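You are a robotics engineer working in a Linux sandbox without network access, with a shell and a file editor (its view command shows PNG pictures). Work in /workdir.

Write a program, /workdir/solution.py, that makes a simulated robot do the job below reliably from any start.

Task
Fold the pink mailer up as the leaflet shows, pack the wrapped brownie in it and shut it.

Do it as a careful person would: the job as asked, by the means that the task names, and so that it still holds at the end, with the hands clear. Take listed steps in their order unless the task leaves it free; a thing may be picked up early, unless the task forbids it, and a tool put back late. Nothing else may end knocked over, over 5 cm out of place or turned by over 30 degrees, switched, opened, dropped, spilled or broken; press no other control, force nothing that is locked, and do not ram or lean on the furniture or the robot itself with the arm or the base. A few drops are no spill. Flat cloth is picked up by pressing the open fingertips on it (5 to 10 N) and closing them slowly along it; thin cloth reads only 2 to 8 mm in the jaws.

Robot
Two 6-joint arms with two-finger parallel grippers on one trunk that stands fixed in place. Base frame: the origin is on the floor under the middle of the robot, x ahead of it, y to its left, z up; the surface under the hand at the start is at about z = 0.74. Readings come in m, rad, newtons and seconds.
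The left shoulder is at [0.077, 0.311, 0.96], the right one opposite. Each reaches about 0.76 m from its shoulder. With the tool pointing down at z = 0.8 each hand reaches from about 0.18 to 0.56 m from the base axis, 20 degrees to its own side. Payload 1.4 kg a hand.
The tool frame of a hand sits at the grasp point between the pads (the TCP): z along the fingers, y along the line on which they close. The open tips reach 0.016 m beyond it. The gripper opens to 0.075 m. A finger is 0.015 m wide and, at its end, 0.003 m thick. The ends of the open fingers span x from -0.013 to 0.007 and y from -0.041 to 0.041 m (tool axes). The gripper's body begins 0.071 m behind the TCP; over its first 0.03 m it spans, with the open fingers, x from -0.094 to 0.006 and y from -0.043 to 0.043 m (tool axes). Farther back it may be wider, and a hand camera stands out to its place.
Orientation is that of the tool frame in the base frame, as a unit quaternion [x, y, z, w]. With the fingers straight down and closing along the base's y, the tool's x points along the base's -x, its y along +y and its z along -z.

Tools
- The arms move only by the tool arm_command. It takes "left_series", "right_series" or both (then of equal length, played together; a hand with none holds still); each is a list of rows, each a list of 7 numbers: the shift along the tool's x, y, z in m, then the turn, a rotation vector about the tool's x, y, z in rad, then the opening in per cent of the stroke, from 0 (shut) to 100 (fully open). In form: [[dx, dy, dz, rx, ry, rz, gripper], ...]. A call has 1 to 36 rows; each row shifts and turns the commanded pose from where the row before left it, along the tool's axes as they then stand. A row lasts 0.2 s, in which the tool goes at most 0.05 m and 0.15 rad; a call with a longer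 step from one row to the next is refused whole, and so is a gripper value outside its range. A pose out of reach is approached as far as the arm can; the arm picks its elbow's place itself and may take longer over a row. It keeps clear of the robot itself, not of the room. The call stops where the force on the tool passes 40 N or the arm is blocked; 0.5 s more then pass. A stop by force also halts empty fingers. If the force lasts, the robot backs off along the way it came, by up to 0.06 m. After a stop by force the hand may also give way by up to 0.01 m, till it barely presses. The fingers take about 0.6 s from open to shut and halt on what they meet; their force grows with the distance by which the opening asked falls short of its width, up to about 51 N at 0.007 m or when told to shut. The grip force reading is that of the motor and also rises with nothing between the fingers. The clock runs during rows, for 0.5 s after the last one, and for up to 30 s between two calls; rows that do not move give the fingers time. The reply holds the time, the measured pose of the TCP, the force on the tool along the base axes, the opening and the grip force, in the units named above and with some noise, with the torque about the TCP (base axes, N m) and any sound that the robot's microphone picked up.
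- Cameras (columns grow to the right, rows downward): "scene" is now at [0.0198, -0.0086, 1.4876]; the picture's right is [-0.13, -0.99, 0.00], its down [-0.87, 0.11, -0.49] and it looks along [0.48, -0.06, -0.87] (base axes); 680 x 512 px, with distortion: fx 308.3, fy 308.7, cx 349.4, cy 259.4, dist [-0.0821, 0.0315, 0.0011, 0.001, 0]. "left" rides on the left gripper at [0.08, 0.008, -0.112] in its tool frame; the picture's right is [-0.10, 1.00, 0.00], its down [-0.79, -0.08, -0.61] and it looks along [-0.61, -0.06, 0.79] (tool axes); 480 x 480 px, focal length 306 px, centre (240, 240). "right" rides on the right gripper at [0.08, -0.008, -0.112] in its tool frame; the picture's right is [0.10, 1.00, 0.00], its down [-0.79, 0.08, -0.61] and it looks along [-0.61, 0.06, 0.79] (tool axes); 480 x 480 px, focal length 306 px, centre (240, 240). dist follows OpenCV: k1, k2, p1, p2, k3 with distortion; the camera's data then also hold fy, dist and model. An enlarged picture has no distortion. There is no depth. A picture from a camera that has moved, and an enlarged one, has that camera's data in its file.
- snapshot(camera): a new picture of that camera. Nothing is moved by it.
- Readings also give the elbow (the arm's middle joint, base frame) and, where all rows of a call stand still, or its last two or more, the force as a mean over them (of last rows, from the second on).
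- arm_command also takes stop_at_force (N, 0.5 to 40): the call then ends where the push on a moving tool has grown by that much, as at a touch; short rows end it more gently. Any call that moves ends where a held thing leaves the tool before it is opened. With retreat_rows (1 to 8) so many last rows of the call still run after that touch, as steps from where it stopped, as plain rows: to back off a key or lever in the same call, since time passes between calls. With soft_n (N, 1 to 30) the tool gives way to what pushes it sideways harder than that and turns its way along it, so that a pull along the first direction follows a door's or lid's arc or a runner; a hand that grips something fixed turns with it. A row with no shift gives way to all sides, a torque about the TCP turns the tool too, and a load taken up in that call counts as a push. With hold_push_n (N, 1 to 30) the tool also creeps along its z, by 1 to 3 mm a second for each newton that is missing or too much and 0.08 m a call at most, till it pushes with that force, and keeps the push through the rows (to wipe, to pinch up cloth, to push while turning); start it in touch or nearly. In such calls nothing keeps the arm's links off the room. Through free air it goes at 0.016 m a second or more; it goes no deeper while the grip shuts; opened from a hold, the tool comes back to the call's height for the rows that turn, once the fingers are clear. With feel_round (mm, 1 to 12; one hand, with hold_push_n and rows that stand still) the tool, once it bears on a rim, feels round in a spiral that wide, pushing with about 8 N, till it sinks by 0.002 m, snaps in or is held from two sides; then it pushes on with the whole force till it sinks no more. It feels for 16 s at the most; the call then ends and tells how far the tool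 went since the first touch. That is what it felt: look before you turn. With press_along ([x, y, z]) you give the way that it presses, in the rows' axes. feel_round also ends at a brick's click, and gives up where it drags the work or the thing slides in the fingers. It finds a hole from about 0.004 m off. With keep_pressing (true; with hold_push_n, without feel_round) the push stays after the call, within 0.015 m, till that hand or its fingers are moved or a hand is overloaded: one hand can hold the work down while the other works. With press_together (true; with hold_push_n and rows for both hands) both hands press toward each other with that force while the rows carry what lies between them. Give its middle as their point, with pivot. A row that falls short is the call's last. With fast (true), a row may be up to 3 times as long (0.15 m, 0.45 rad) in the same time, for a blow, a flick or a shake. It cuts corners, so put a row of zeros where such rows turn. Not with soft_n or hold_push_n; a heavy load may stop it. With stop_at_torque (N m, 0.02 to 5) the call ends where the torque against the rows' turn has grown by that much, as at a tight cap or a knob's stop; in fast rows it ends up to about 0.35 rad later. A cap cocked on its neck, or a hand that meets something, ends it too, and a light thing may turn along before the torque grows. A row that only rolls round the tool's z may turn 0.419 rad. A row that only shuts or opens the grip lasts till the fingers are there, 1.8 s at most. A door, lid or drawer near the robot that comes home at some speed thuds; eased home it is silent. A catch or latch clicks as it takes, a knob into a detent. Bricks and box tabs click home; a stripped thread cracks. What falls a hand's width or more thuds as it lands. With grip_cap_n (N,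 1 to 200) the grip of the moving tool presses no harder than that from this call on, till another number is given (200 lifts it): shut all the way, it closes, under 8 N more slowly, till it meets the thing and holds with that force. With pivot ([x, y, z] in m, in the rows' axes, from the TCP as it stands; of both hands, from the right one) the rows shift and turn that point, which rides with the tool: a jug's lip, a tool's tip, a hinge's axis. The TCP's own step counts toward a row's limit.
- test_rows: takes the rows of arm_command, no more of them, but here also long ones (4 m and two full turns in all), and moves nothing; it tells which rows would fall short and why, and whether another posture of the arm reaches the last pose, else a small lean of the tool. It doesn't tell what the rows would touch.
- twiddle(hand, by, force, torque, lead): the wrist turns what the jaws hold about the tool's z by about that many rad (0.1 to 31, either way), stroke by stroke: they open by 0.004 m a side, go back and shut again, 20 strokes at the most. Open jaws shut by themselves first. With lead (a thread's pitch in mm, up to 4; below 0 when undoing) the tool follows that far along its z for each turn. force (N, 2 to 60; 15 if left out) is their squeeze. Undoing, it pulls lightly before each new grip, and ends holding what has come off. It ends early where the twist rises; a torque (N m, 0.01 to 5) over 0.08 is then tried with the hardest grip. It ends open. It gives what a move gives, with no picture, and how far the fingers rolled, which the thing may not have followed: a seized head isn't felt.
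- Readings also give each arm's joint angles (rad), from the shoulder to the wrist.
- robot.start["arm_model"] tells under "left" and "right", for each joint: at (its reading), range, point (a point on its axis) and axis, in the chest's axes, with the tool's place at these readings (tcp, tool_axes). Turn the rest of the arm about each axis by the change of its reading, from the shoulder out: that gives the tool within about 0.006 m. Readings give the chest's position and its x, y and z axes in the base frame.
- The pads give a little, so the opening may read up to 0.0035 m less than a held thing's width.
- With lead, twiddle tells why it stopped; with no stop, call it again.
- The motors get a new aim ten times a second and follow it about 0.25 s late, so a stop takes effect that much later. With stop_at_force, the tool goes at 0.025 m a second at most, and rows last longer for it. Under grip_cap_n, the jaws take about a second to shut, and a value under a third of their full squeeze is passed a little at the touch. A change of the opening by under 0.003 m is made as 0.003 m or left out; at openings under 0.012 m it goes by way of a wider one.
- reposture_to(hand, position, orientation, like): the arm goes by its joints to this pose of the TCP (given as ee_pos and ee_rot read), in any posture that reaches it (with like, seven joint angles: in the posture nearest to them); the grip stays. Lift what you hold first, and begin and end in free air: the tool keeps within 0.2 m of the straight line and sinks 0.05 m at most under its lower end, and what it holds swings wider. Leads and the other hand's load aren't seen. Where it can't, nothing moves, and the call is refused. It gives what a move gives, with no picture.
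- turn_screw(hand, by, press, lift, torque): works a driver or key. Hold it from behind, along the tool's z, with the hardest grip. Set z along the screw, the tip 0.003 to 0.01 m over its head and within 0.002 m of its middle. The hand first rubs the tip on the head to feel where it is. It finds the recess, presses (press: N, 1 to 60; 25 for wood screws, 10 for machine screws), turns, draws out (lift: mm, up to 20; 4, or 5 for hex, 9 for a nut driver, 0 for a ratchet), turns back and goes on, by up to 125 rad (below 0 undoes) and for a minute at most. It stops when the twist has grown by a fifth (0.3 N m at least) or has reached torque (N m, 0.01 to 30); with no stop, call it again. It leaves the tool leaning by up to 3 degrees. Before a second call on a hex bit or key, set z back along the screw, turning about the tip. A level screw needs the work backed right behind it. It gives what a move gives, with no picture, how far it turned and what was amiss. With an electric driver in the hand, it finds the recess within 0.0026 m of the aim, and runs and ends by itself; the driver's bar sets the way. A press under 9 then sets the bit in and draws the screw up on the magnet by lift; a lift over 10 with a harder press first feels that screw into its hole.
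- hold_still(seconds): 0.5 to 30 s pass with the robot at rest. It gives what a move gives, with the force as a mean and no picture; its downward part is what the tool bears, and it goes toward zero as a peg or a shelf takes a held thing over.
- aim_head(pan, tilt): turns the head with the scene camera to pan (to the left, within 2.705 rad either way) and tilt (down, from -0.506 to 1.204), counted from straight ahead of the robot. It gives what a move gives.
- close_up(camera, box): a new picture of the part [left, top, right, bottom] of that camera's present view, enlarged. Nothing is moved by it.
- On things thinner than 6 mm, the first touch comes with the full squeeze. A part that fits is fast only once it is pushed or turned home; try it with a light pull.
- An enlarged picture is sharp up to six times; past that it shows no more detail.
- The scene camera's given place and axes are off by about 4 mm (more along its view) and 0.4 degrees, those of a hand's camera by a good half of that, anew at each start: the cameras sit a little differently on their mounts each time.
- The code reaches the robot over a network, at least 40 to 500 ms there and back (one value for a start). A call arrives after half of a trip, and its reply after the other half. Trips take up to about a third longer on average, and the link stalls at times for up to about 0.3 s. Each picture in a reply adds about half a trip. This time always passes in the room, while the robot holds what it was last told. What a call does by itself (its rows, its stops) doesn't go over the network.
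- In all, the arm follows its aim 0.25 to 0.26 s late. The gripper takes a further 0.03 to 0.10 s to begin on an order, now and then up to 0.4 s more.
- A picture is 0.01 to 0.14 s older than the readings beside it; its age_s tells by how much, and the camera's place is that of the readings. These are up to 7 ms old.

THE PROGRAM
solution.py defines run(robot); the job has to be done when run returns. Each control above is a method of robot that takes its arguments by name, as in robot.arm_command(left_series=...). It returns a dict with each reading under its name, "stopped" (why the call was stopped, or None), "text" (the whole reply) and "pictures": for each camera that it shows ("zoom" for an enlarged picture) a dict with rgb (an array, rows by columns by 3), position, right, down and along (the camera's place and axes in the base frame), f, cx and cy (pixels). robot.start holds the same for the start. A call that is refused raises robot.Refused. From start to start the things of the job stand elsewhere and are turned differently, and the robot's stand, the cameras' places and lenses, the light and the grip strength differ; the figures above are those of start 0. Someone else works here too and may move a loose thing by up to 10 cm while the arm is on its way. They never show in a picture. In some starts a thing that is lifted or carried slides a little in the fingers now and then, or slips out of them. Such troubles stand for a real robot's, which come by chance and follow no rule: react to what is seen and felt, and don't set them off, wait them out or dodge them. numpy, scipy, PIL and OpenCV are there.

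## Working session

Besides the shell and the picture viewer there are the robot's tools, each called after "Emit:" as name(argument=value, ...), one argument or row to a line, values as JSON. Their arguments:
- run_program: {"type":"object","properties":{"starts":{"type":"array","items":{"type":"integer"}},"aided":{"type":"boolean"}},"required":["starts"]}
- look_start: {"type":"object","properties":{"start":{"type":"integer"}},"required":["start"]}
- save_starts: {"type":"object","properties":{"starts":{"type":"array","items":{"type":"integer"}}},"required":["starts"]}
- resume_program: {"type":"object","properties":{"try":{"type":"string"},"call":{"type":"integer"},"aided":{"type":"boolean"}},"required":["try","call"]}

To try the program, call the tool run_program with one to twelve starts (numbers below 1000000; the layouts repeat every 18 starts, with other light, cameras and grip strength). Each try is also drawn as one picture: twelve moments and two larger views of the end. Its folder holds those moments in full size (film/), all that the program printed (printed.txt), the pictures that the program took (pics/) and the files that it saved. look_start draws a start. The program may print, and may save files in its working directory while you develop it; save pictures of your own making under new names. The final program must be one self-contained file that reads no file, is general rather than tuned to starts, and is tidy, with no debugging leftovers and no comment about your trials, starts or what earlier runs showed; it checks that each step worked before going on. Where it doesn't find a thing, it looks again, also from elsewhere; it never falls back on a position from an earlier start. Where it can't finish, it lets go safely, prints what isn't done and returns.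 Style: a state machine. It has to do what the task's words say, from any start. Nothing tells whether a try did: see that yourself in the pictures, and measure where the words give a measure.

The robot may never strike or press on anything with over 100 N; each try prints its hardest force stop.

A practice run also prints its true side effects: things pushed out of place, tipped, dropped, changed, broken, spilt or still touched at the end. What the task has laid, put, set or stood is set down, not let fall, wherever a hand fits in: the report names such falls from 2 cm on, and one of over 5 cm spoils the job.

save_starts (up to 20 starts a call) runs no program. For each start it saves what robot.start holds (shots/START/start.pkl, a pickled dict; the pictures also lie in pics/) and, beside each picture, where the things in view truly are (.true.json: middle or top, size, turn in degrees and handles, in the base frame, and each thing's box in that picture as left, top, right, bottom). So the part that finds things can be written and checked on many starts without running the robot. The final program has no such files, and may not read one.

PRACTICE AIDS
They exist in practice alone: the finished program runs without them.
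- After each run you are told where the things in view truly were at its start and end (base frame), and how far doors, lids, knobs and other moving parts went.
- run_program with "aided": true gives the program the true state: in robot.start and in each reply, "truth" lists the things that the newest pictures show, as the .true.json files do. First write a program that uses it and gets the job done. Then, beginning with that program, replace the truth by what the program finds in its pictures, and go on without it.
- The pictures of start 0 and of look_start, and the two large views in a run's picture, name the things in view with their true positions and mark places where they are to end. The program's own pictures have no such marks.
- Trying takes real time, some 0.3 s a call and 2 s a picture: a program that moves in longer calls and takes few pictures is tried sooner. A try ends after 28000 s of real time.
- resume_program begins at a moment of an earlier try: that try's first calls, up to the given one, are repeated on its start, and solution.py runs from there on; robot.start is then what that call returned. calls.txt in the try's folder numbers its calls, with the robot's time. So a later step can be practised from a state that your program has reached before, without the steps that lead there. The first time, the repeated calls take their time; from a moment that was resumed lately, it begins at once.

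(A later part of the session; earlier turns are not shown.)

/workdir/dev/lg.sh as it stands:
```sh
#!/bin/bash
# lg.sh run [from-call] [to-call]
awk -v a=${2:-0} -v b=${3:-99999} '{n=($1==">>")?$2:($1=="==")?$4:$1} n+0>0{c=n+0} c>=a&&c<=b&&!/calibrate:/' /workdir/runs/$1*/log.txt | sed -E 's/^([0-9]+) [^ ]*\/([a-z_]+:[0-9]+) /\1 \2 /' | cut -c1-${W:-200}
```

Emit:
run_program(
  starts=[0,1,2,3],
  aided=true,
)

```text
start 0: the program ran to its end; ended at 114 s after 49 calls; force stops 0; side effects: mailer right front ear is still touched; mailer right side is still touched; mailer left side is still touched; picture: runs/067_start0/film.png
truly, at the start (base frame, m): pink mailer middle [0.442, 0.072, 0.741], turned -61.0 degrees; wrapped brownie middle [0.462, -0.224, 0.754], turned -48.0 degrees; pink mailer inside top [0.445, 0.074, 0.743], turned -61.0 degrees; pink mailer right front ear middle [0.421, -0.065, 0.741], turned to -0.0 degrees (shut 90.0, open 0.0); pink mailer front wall middle [0.367, 0.031, 0.741], turned to 0.0 degrees (shut 90.0, open 0.0); pink mailer left inner wall middle [0.354, 0.231, 0.741], turned to 0.0 degrees (shut 90.0, open 0.0); pink mailer right outer wall middle [0.498, -0.031, 0.741], turned to -0.0 degrees (shut 90.0, open 0.0); pink mailer right wall top middle [0.514, -0.059, 0.741], turned to 0.0 degrees (shut 90.0, open 0.0); pink mailer right inner wall middle [0.529, -0.087, 0.741], turned to 0.0 degrees (shut 90.0, open 0.0); pink mailer left wall top middle [0.37, 0.203, 0.741], turned to 0.0 degrees (shut 90.0, open 0.0); pink mailer left front ear middle [0.315, 0.128, 0.741], turned to -0.0 degrees (shut 90.0, open 0.0); pink mailer left outer wall middle [0.385, 0.175, 0.741], turned to -0.0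 degrees (shut 90.0, open 0.0); pink mailer left back ear middle [0.463, 0.209, 0.741], turned to 0.0 degrees (shut 90.0, open 0.0); pink mailer right back ear middle [0.568, 0.016, 0.741], turned to 0.0 degrees (shut 90.0, open 0.0); pink mailer left lid wing middle [0.544, 0.24, 0.741], turned to 0.0 degrees (shut 90.0, open 0.0); pink mailer back wall middle [0.517, 0.113, 0.741], turned to -0.0 degrees (shut 90.0, open 0.0)
truly, at the end (base frame, m): pink mailer middle [0.358, 0.015, 0.741], turned -83.0 degrees; wrapped brownie middle [0.531, -0.238, 0.754], turned -90.0 degrees; pink mailer inside top [0.362, 0.015, 0.743], turned -83.0 degrees; pink mailer left wall top middle [0.34, 0.163, 0.741], turned to 0.4 degrees (shut 90.0, open 0.0); pink mailer left outer wall middle [0.344, 0.131, 0.741], turned to -0.1 degrees (shut 90.0, open 0.0); pink mailer right front ear middle [0.288, -0.105, 0.742], turned to -0.1 degrees (shut 90.0, open 0.0); pink mailer left inner wall middle [0.336, 0.195, 0.742], turned to -0.0 degrees (shut 90.0, open 0.0); pink mailer right wall top middle [0.376, -0.134, 0.741], turned to 0.6 degrees (shut 90.0, open 0.0); pink mailer left back ear middle [0.428, 0.134, 0.742], turned to 0.1 degrees (shut 90.0, open 0.0); pink mailer right outer wall middle [0.372, -0.102, 0.741], turned to -0.0 degrees (shut 90.0, open 0.0); pink mailer right inner wall middle [0.38, -0.166, 0.742], turned to -0.0 degrees (shut 90.0, open 0.0); pink mailer left front ear middle [0.261, 0.113, 0.742], turned to 0.0 degrees (shut 90.0, open 0.0); pink mailer back wall middle [0.443, 0.025, 0.742], turned to 0.0 degrees (shut 90.0, open 0.0); pink mailer left lid wing middle [0.515, 0.133, 0.742], turned to 0.0 degrees (shut 90.0, open 0.0); pink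 mailer front wall middle [0.273, 0.004, 0.742], turned to 0.1 degrees (shut 90.0, open 0.0); pink mailer right back ear middle [0.455, -0.084, 0.742], turned to 0.0 degrees (shut 90.0, open 0.0)
truly, parts that move: pink mailer right front ear turns from 90 (shut) to 0 (open) degrees: -0 at the start, -0.1 to -0 on the way, -0.1 at the end; pink mailer front wall turns from 90 (shut) to 0 (open) degrees: 0 at the start, 0 to 0.1 on the way, 0.1 at the end; pink mailer left inner wall turns from 90 (shut) to 0 (open) degrees: 0 at the start, 0 to 0 on the way, -0 at the end; pink mailer right outer wall turns from 90 (shut) to 0 (open) degrees: -0 at the start, -0.1 to -0 on the way, -0 at the end; pink mailer right wall top turns from 90 (shut) to 0 (open) degrees: 0 at the start, 0 to 0.6 on the way, 0.6 at the end; pink mailer right inner wall turns from 90 (shut) to 0 (open) degrees: 0 at the start, 0 to 0 on the way, -0 at the end; pink mailer left wall top turns from 90 (shut) to 0 (open) degrees: 0 at the start, 0 to 0.4 on the way, 0.4 at the end; pink mailer left front ear turns from 90 (shut) to 0 (open) degrees: -0 at the start, -0 to -0 on the way, 0 at the end
square_up: a pose was out of reach
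find_thin@0 clear_bro@10 clear_bro@24 square_up@45 recover@49 49

start 1: the program ran to its end; ended at 113 s after 53 calls; force stops 0; side effects: mailer right side is still touched; mailer left side is still touched; picture: runs/067_start1/film.png
truly, at the start (base frame, m): pink mailer middle [0.492, 0.169, 0.741], turned -133.0 degrees; wrapped brownie middle [0.389, -0.106, 0.754], turned 154.0 degrees; pink mailer inside top [0.494, 0.166, 0.743], turned -133.0 degrees; pink mailer right front ear middle [0.355, 0.147, 0.741], turned to -0.0 degrees (shut 90.0, open 0.0); pink mailer right inner wall middle [0.367, 0.037, 0.741], turned to 0.0 degrees (shut 90.0, open 0.0); pink mailer front wall middle [0.43, 0.228, 0.741], turned to 0.0 degrees (shut 90.0, open 0.0); pink mailer right wall top middle [0.389, 0.06, 0.741], turned to 0.0 degrees (shut 90.0, open 0.0); pink mailer right outer wall middle [0.411, 0.084, 0.741], turned to -0.0 degrees (shut 90.0, open 0.0); pink mailer right back ear middle [0.477, 0.032, 0.741], turned to 0.0 degrees (shut 90.0, open 0.0); pink mailer left front ear middle [0.506, 0.307, 0.741], turned to -0.0 degrees (shut 90.0, open 0.0); pink mailer right lid wing middle [0.548, -0.019, 0.741], turned to 0.0 degrees (shut 90.0, open 0.0); pink mailer left outer wall middle [0.572, 0.255, 0.741], turned to -0.0 degrees (shut 90.0, open 0.0); pink mailer back wall middle [0.554, 0.11, 0.741], turned to -0.0 degrees (shut 90.0, open 0.0); pink mailer left wall top middle [0.595, 0.278, 0.741], turned to 0.0 degrees (shut 90.0, open 0.0); pink mailer left inner wall middle [0.616, 0.301, 0.741], turned to 0.0 degrees (shut 90.0, open 0.0); pink mailer left back ear middle [0.628, 0.191, 0.741], turned to 0.0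 degrees (shut 90.0, open 0.0)
truly, at the end (base frame, m): pink mailer middle [0.341, -0.003, 0.742], turned -99.0 degrees; wrapped brownie middle [0.513, -0.214, 0.754], turned 90.0 degrees; pink mailer inside top [0.345, -0.003, 0.743], turned -99.0 degrees; pink mailer right wall top middle [0.318, -0.151, 0.741], turned to 0.7 degrees (shut 90.0, open 0.0); pink mailer right outer wall middle [0.323, -0.119, 0.741], turned to -0.1 degrees (shut 90.0, open 0.0); pink mailer right inner wall middle [0.313, -0.182, 0.742], turned to -0.0 degrees (shut 90.0, open 0.0); pink mailer left wall top middle [0.364, 0.145, 0.741], turned to 0.7 degrees (shut 90.0, open 0.0); pink mailer left outer wall middle [0.359, 0.113, 0.741], turned to -0.1 degrees (shut 90.0, open 0.0); pink mailer left front ear middle [0.275, 0.119, 0.742], turned to 0.1 degrees (shut 90.0, open 0.0); pink mailer left inner wall middle [0.369, 0.177, 0.742], turned to -0.0 degrees (shut 90.0, open 0.0); pink mailer right back ear middle [0.408, -0.124, 0.742], turned to 0.0 degrees (shut 90.0, open 0.0); pink mailer right front ear middle [0.241, -0.098, 0.742], turned to 0.1 degrees (shut 90.0, open 0.0); pink mailer left back ear middle [0.441, 0.093, 0.742], turned to 0.1 degrees (shut 90.0, open 0.0); pink mailer front wall middle [0.257, 0.01, 0.742], turned to 0.1 degrees (shut 90.0, open 0.0); pink mailer back wall middle [0.426, -0.016, 0.742], turned to -0.0 degrees (shut 90.0, open 0.0); pink mailer right lid wing middle [0.494, -0.126, 0.742], turned to 0.0 degrees (shut 90.0, open 0.0)
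truly, parts that move: pink mailer right front ear turns from 90 (shut) to 0 (open) degrees: -0 at the start, -0 to 0.1 on the way, 0.1 at the end; pink mailer right inner wall turns from 90 (shut) to 0 (open) degrees: 0 at the start, 0 to 0 on the way, -0 at the end; pink mailer front wall turns from 90 (shut) to 0 (open) degrees: 0 at the start, 0 to 0.1 on the way, 0.1 at the end; pink mailer right wall top turns from 90 (shut) to 0 (open) degrees: 0 at the start, 0 to 0.7 on the way, 0.7 at the end; pink mailer right outer wall turns from 90 (shut) to 0 (open) degrees: -0 at the start, -0.1 to -0 on the way, -0.1 at the end; pink mailer right back ear turns from 90 (shut) to 0 (open) degrees: 0 at the start, 0 to 0 on the way, 0 at the end; pink mailer left front ear turns from 90 (shut) to 0 (open) degrees: -0 at the start, -0.1 to 0.1 on the way, 0.1 at the end; pink mailer right lid wing turns from 90 (shut) to 0 (open) degrees: 0 at the start, 0 to 0 on the way, 0 at the end
square_up: a pose was out of reach
find_thin@0 clear_bro@10 clear_bro@22 square_up@43 recover@53 53

start 2: the program ran to its end; ended at 301 s after 131 calls; force stops 0; side effects: mailer right side is still touched; picture: runs/067_start2/film.png
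truly, at the start (base frame, m): pink mailer middle [0.346, -0.044, 0.741], turned -30.0 degrees; wrapped brownie middle [0.451, -0.24, 0.754], turned 140.0 degrees; pink mailer inside top [0.348, -0.04, 0.743], turned -30.0 degrees; pink mailer left back ear middle [0.293, 0.084, 0.741], turned to 0.0 degrees (shut 90.0, open 0.0); pink mailer left outer wall middle [0.244, 0.015, 0.741], turned to -0.0 degrees (shut 90.0, open 0.0); pink mailer left wall top middle [0.216, 0.032, 0.741], turned to -0.0 degrees (shut 90.0, open 0.0); pink mailer right front ear middle [0.398, -0.172, 0.741], turned to -0.0 degrees (shut 90.0, open 0.0); pink mailer left inner wall middle [0.189, 0.048, 0.741], turned to 0.0 degrees (shut 90.0, open 0.0); pink mailer front wall middle [0.303, -0.117, 0.741], turned to 0.0 degrees (shut 90.0, open 0.0); pink mailer left lid wing middle [0.347, 0.153, 0.741], turned to 0.0 degrees (shut 90.0, open 0.0); pink mailer back wall middle [0.389, 0.03, 0.741], turned to -0.0 degrees (shut 90.0, open 0.0); pink mailer left front ear middle [0.208, -0.061, 0.741], turned to -0.0 degrees (shut 90.0, open 0.0); pink mailer right outer wall middle [0.447, -0.103, 0.741], turned to -0.0 degrees (shut 90.0, open 0.0); pink mailer right wall top middle [0.475, -0.119, 0.741], turned to 0.0 degrees (shut 90.0, open 0.0); pink mailer lid middle [0.431, 0.103, 0.741], turned to -0.0 degrees (shut 90.0, open 0.0); pink mailer right inner wall middle [0.503, -0.135, 0.741], turned to 0.0 degrees (shut 90.0, open 0.0)
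truly, at the end (base frame, m): pink mailer middle [0.344, -0.003, 0.741], turned -87.0 degrees; wrapped brownie middle [0.552, -0.26, 0.754], turned 90.0 degrees; pink mailer inside top [0.348, -0.003, 0.743], turned -87.0 degrees; pink mailer right wall top middle [0.351, -0.153, 0.741], turned to 0.6 degrees (shut 90.0, open 0.0); pink mailer right outer wall middle [0.349, -0.12, 0.741], turned to -0.1 degrees (shut 90.0, open 0.0); pink mailer right inner wall middle [0.353, -0.184, 0.742], turned to -0.0 degrees (shut 90.0, open 0.0); pink mailer left lid wing middle [0.506, 0.1, 0.77], turned to 35.1 degrees (shut 90.0, open 0.0); pink mailer right front ear middle [0.265, -0.117, 0.742], turned to 0.1 degrees (shut 90.0, open 0.0); pink mailer left back ear middle [0.422, 0.111, 0.746], turned to 0.3 degrees (shut 90.0, open 0.0); pink mailer right back ear middle [0.433, -0.109, 0.746], turned to 0.2 degrees (shut 90.0, open 0.0); pink mailer lid middle [0.512, 0.005, 0.758], turned to -0.6 degrees (shut 90.0, open 0.0); pink mailer back wall middle [0.429, 0.001, 0.746], turned to 8.8 degrees (shut 90.0, open 0.0); pink mailer tuck flap middle [0.591, 0.009, 0.77], turned to 0.1 degrees (shut 90.0, open 0.0); pink mailer left outer wall middle [0.338, 0.114, 0.742], turned to 0.0 degrees (shut 90.0, open 0.0); pink mailer front wall middle [0.259, -0.007, 0.742], turned to 0.2 degrees (shut 90.0, open 0.0); pink mailer left wall top middle [0.336, 0.147, 0.742], turned to 1.0 degrees (shut 90.0, open 0.0)
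truly, parts that move: pink mailer left back ear turns from 90 (shut) to 0 (open) degrees: 0 at the start, 0 to 0.3 on the way, 0.3 at the end; pink mailer left outer wall turns from 90 (shut) to 0 (open) degrees: -0 at the start, -0.1 to 0.1 on the way, 0 at the end; pink mailer left wall top turns from 90 (shut) to 0 (open) degrees: -0 at the start, -0 to 1.2 on the way, 1 at the end; pink mailer right front ear turns from 90 (shut) to 0 (open) degrees: -0 at the start, -0 to 0.1 on the way, 0.1 at the end; pink mailer left inner wall turns from 90 (shut) to 0 (open) degrees: 0 at the start, 0 to 0 on the way, -0 at the end; pink mailer front wall turns from 90 (shut) to 0 (open) degrees: 0 at the start, 0 to 0.2 on the way, 0.2 at the end; pink mailer left lid wing turns from 90 (shut) to 0 (open) degrees: 0 at the start, 0 to 48.4 on the way, 35.1 at the end; pink mailer back wall turns from 90 (shut) to 0 (open) degrees: -0 at the start, -0.1 to 8.8 on the way, 8.8 at the end
raise_back: the lid did not come up
find_thin@0 clear_bro@10 clear_bro@24 square_up@45 lift_wing@101 raise_bac@115 recover@131 131

start 3: the program ran to its end; ended at 103 s after 49 calls; force stops 0; side effects: mailer left back ear is still touched; mailer right side is still touched; picture: runs/067_start3/film.png
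truly, at the start (base frame, m): pink mailer middle [0.302, 0.141, 0.741], turned -56.0 degrees; wrapped brownie middle [0.418, -0.154, 0.754], turned -139.0 degrees; pink mailer inside top [0.306, 0.143, 0.743], turned -56.0 degrees; pink mailer left lid wing middle [0.388, 0.318, 0.741], turned to 0.0 degrees (shut 90.0, open 0.0); pink mailer left back ear middle [0.31, 0.279, 0.741], turned to 0.0 degrees (shut 90.0, open 0.0); pink mailer lid middle [0.442, 0.236, 0.741], turned to -0.0 degrees (shut 90.0, open 0.0); pink mailer back wall middle [0.373, 0.189, 0.741], turned to -0.0 degrees (shut 90.0, open 0.0); pink mailer tuck flap middle [0.508, 0.281, 0.741], turned to -0.0 degrees (shut 90.0, open 0.0); pink mailer left outer wall middle [0.236, 0.238, 0.741], turned to -0.0 degrees (shut 90.0, open 0.0); pink mailer left wall top middle [0.218, 0.264, 0.741], turned to 0.0 degrees (shut 90.0, open 0.0); pink mailer left inner wall middle [0.2, 0.291, 0.741], turned to 0.0 degrees (shut 90.0, open 0.0); pink mailer right lid wing middle [0.498, 0.156, 0.741], turned to 0.0 degrees (shut 90.0, open 0.0); pink mailer right back ear middle [0.434, 0.097, 0.741], turned to 0.0 degrees (shut 90.0, open 0.0); pink mailer left front ear middle [0.171, 0.184, 0.741], turned to -0.0 degrees (shut 90.0, open 0.0); pink mailer front wall middle [0.232, 0.093, 0.741], turned to 0.0 degrees (shut 90.0, open 0.0); pink mailer right outer wall middle [0.369, 0.044, 0.741], turned to -0.0 degrees (shut 90.0, open 0.0)
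truly, at the end (base frame, m): pink mailer middle [0.293, 0.036, 0.741], turned -79.0 degrees; wrapped brownie middle [0.496, -0.194, 0.754], turned -90.0 degrees; pink mailer inside top [0.297, 0.036, 0.743], turned -79.0 degrees; pink mailer left back ear middle [0.356, 0.159, 0.741], turned to -0.0 degrees (shut 90.0, open 0.0); pink mailer right wall top middle [0.321, -0.112, 0.741], turned to 0.6 degrees (shut 90.0, open 0.0); pink mailer right outer wall middle [0.315, -0.08, 0.741], turned to -0.1 degrees (shut 90.0, open 0.0); pink mailer right inner wall middle [0.326, -0.143, 0.742], turned to -0.0 degrees (shut 90.0, open 0.0); pink mailer right front ear middle [0.231, -0.088, 0.742], turned to 0.0 degrees (shut 90.0, open 0.0); pink mailer left lid wing middle [0.443, 0.163, 0.742], turned to 0.1 degrees (shut 90.0, open 0.0); pink mailer left outer wall middle [0.272, 0.151, 0.742], turned to 0.0 degrees (shut 90.0, open 0.0); pink mailer left wall top middle [0.266, 0.183, 0.742], turned to -0.0 degrees (shut 90.0, open 0.0); pink mailer left inner wall middle [0.26, 0.214, 0.742], turned to -0.0 degrees (shut 90.0, open 0.0); pink mailer back wall middle [0.377, 0.051, 0.741], turned to -0.0 degrees (shut 90.0, open 0.0); pink mailer right back ear middle [0.396, -0.057, 0.742], turned to 0.2 degrees (shut 90.0, open 0.0); pink mailer lid middle [0.46, 0.067, 0.741], turned to 0.0 degrees (shut 90.0, open 0.0); pink mailer front wall middle [0.209, 0.02, 0.742], turned to 0.2 degrees (shut 90.0, open 0.0)
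truly, parts that move: pink mailer left lid wing turns from 90 (shut) to 0 (open) degrees: 0 at the start, 0 to 0.1 on the way, 0.1 at the end; pink mailer left back ear turns from 90 (shut) to 0 (open) degrees: 0 at the start, -0.1 to 0 on the way, -0 at the end; pink mailer lid turns from 90 (shut) to 0 (open) degrees: -0 at the start, -0 to -0 on the way, 0 at the end; pink mailer back wall turns from 90 (shut) to 0 (open) degrees: -0 at the start, -0 to -0 on the way, -0 at the end; pink mailer tuck flap turns from 90 (shut) to 0 (open) degrees: -0 at the start, -0 to -0 on the way, -0 at the end; pink mailer left outer wall turns from 90 (shut) to 0 (open) degrees: -0 at the start, -0 to -0 on the way, 0 at the end; pink mailer left wall top turns from 90 (shut) to 0 (open) degrees: 0 at the start, 0 to 0 on the way, -0 at the end; pink mailer left inner wall turns from 90 (shut) to 0 (open) degrees: 0 at the start, 0 to 0 on the way, -0 at the end
square_up: a pose was out of reach
find_thin@0 clear_bro@10 clear_bro@24 square_up@45 recover@49 49
```

```bash
cd /workdir && for s in 0 1 3; do echo "--- $s"; dev/lg.sh 067_start$s 42 | cut -c1-250; done; echo; dev/lg.sh 067_start2 98
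```

```text
--- 0
42 set_brownie:1166 R(308,-65,83) m(-0,1,2) g75 
43 park:939 R(272,-340,190) m(-2,4,0) g75 
44 BROWNIE True 0.87 [ 526. -233.   90.] ([0.531, -0.238, 0.754], -90.0, 0)
45 SEE clear_brownie:1289/measure:795 [438.7  75.3 -61.1] err[-3.3  3.3 -0.1] met0.96 wr0.00 
== square_up call 45 t 96.2
46 drag:1017 L(-170,43,56) m(1,-1,-1) g0 R(166,-73,52) m(-1,-4,-3) g0 
47 drag:1018 L(-130,26,12) m(-0,-4,-1) g0 R(129,-39,13) m(-1,1,0) g0 
48 drag:1019 L(-131,30,1) m(-1,0,-2) g0 F12.0 R(130,-42,0) m(-0,-2,-3) g0 F12.0 
   >> 49 ["right hand out of reach, approached as far as the arm can: row 26 (row 26: the arm would meet the robot's body; short by 0.008 m and 0.0 rad)"]
49 drag:1027 L(-91,-34,2) m(35,-5,-56) g0 R(113,-215,-0) m(-33,42,-55) g0 box(358,15,741,-83,0) 
!! SETBACK 49
--- 1
42 BROWNIE True 0.87 [ 519. -209.   90.] ([0.513, -0.214, 0.754], 90.0, 0)
43 SEE clear_brownie:1289/measure:795 [ 499.7  173.1 -133.4] err[ 7.7  4.1 -0.4] met0.99 wr0.00 
== square_up call 43 t 80.0
44 drag:1017 L(-121,-122,61) m(3,-1,-3) g0 R(176,60,54) m(4,-3,-1) g0 
45 drag:1018 L(-107,-91,11) m(3,-1,-2) g0 R(132,40,13) m(2,-0,0) g0 
46 drag:1019 L(-110,-92,6) m(-0,-2,3) g0 F12.0 R(133,42,-1) m(3,2,-4) g0 F12.0 
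48 drag:1027 L(86,-161,65) m(-5,5,1) g0 R(298,116,55) m(0,-1,1) g0 box(397,58,742,-111,0) 
49 SEE p:1295/drag_to:999/measure:795 [ 404.8   61.6 -111.2] err[ 7.8  3.6 -0.2] met0.98 wr0.00 
50 drag:1017 L(-172,-53,57) m(-3,5,-0) g0 R(175,33,57) m(0,0,2) g0 
51 drag:1018 L(-129,-42,13) m(1,-2,0) g0 R(130,20,14) m(0,0,1) g0 
52 drag:1019 L(-128,-40,7) m(2,0,4) g0 F12.0 R(132,21,-0) m(2,1,-3) g0 F12.0 box(397,56,741,-111,0) 
   >> 53 ["left hand out of reach, approached as far as the arm can: row 21 (row 21: the arm would meet the robot's body; short by 0.005 m and 0.0 rad)"]
53 drag:1027 L(-39,-109,4) m(20,44,-54) g0 R(206,18,-1) m(-41,-12,-56) g0 box(341,-3,742,-99,0) 
!! SETBACK 53
--- 3
42 set_brownie:1166 R(394,-33,82) m(1,1,1) g75 
43 park:939 R(367,-292,191) m(-0,3,1) g75 
44 BROWNIE True 0.87 [ 496. -193.   90.] ([0.496, -0.194, 0.754], -90.0, 0)
45 SEE clear_brownie:1289/measure:795 [304.8 139.7 -55.5] err[ 2.8 -1.3  0.5] met0.99 wr0.00 
== square_up call 45 t 87.3
46 drag:1017 L(-149,101,61) m(1,1,-1) g0 R(170,-52,51) m(1,-6,-4) g0 
47 drag:1018 L(-120,77,13) m(-0,-3,-0) g0 R(130,-22,12) m(0,-2,-1) g0 
48 drag:1019 L(-120,83,4) m(-0,3,1) g0 F12.0 R(131,-24,0) m(1,-4,-3) g0 F12.0 
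   >> 49 ["right hand out of reach, approached as far as the arm can: row 22 (row 22: the arm would meet the robot's body; short by 0.005 m and 0.0 rad)"]
49 drag:1027 L(19,54,2) m(27,-19,-61) g0 R(194,-154,-1) m(-38,28,-56) g0 box(293,36,742,-79,0) 
!! SETBACK 49

CAL True [(9, array([-0.2, -2.4,  0.4]), array([ 5.2, -5.2, -3. ]), array([ 9.7,  2.2, -3.9, 35.5, 41.6, 13.3])), (9, array([-3.5,  2.1, -2.6]), array([-2.8,  0.3, -2.5]), array([-10.2,   3.4,  10.7, 
== lift_wing call 101 t 227.6
102 hold_down:943 R(53,170,57) m(3,-2,-3) g0 
103 hold_down:944 R(51,172,12) m(1,-0,1) g0 
104 hold_down:945 R(53,166,-2) m(3,-6,-5) g0 F22.0 
105 SEE lift_wing:1305/measure:795 [336.2  -6.3 -85.8] err[-2.8 -2.3  0.2] met0.97 wr0.00 
106 scoop:1046 L(-96,174,48) m(-0,-0,-4) g75 
107 scoop:1047 L(-95,174,13) m(-0,0,-1) g75 
108 scoop:1047 L(-96,174,12) m(-1,-0,-1) g75 
109 scoop:1047 L(-96,174,12) m(-1,-0,-1) g75 
110 scoop:1047 L(-96,174,13) m(-1,0,-1) g75 
111 scoop:1048 L(-82,171,8) m(7,-3,1) g75 F10.1 
112 scoop:1051 L(-70,172,45) m(6,-2,3) g75 F7.1 LW=48
113 scoop:1053 L(-183,138,93) m(-2,-2,-0) g75 LW=20
114 SEE ng:1306/scoop:1055/measure:795 [336.1  -6.3 -85.8] err[-2.9 -2.3  0.2] met0.97 wr0.00 LW20/20
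115 leave:923 R(65,158,45) m(-5,6,2) g0 
== raise_back call 115 t 258.5
116 hold_down:943 R(48,-22,41) m(3,-2,-4) g0 
117 hold_down:944 R(46,-17,12) m(1,3,1) g0 
118 hold_down:945 R(49,-25,-2) m(4,-5,-5) g0 F22.0 
119 SEE raise_back:1331/measure:795 [337.7  -4.7 -85.9] err[-2.3 -1.7  0.1] met0.95 wr0.01 
120 raise_back:1333 L(-152,176,28) m(-2,1,-7) g0 
121 raise_back:1334 L(-140,171,2) m(-2,-4,-3) g0 
122 raise_back:1334 L(-139,179,7) m(-1,4,2) g0 
123 raise_back:1334 L(-139,176,5) m(-1,1,-0) g0 
124 raise_back:1335 L(-104,174,4) m(-1,-1,-1) g0 F1.0 LW=26
126 raise_back:1338 L(-74,140,68) m(0,1,-1) g0 box(343,-4,741,-87,0) back=9 LW=35
127 leave:923 R(45,-15,36) m(-2,7,3) g0 
128 hold_down:943 R(128,-13,32) m(0,2,-1) g0 
129 hold_down:944 R(128,-15,11) m(-0,-0,-0) g0 
130 hold_down:945 R(130,-17,-1) m(2,-2,-4) g0 F19.0 
131 SEE raise_back:1345/measure:795 [341.   -5.5 -87.4] err[-3.  -2.5 -0.4] met0.93 wr0.00 back10/9 LW21/35
!! SETBACK 131
```

```bash
cd /workdir && dev/lg.sh 067_start0 0 44 | cut -c1-220; tail -2 runs/067_start0/calls.txt | cut -c1-600
```

```text
== find_things call 0 t 0.0
1 park:939 L(-130,328,190) m(-0,-2,-0) g75 R(-130,-331,191) m(0,-1,1) g75 box(442,72,741,-61,0) brownie(462,-224,754,-48,0) 
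4 SEE find_things:1250 [438.6  75.3 -61.1] err[-3.4  3.3 -0.1] met0.96 wr0.00 
6 BROWNIE True 0.85 [ 458. -220.  132.] ([0.462, -0.224, 0.754], -48.0, 0)
9 SEE find_things:1256/measure:795 [438.7  75.3 -61.1] err[-3.3  3.3 -0.1] met0.97 wr0.00 
== clear_brownie call 10 t 11.6
12 BROWNIE True 0.85 [ 458. -220.  132.] ([0.462, -0.224, 0.754], -48.0, 0)
CAL True [(5, array([ 1.7, -1.8, -1. ]), array([-1. ,  1.2,  3.7]), array([  0.6,   6.5,   6.8, -10.4,  -8.6, -14.7]))]
== clear_brownie call 24 t 51.8
26 BROWNIE True 0.85 [ 458. -220.  132.] ([0.462, -0.224, 0.754], -48.0, 0)
27 take_brownie:1144 R(264,-127,79) m(0,-1,-2) g75 
28 take_brownie:1145 R(263,-128,49) m(-1,-1,-2) g75 
29 take_brownie:1145 R(265,-126,50) m(1,1,-1) g75 
30 take_brownie:1145 R(265,-123,54) m(1,4,3) g75 
31 take_brownie:1145 R(262,-128,51) m(-2,-1,0) g75 
32 take_brownie:1146 R(262,-127,10) m(-2,0,-1) g75 
33 take_brownie:1147 R(261,-128,8) m(-3,-1,-3) g52 
34 set_brownie:1160 R(307,-65,23) m(-1,1,-0) g52 brownie(534,-237,770,-89,1) 
35 set_brownie:1162 R(305,-68,12) m(-3,-2,-3) g52 brownie(528,-236,757,-90,1) 
36 set_brownie:1162 R(307,-64,14) m(-1,2,-1) g52 brownie(535,-236,761,-90,0) 
37 set_brownie:1162 R(307,-64,15) m(-1,1,-0) g52 
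38 set_brownie:1162 R(306,-66,16) m(-2,-0,1) g52 brownie(533,-237,763,-90,0) 
39 set_brownie:1163 R(307,-66,10) m(-1,-0,-1) g52 brownie(531,-238,756,-90,1) 
40 set_brownie:1164 R(307,-66,10) m(-1,-0,-1) g75 brownie(531,-238,754,-90,0) 
41 set_brownie:1165 R(309,-63,82) m(1,3,1) g75 
42 set_brownie:1166 R(308,-65,83) m(-0,1,2) g75 
43 park:939 R(272,-340,190) m(-2,4,0) g75 
44 BROWNIE True 0.87 [ 526. -233.   90.] ([0.531, -0.238, 0.754], -90.0, 0)
48 107.1 s arm_command
49 113.7 s arm_command
```

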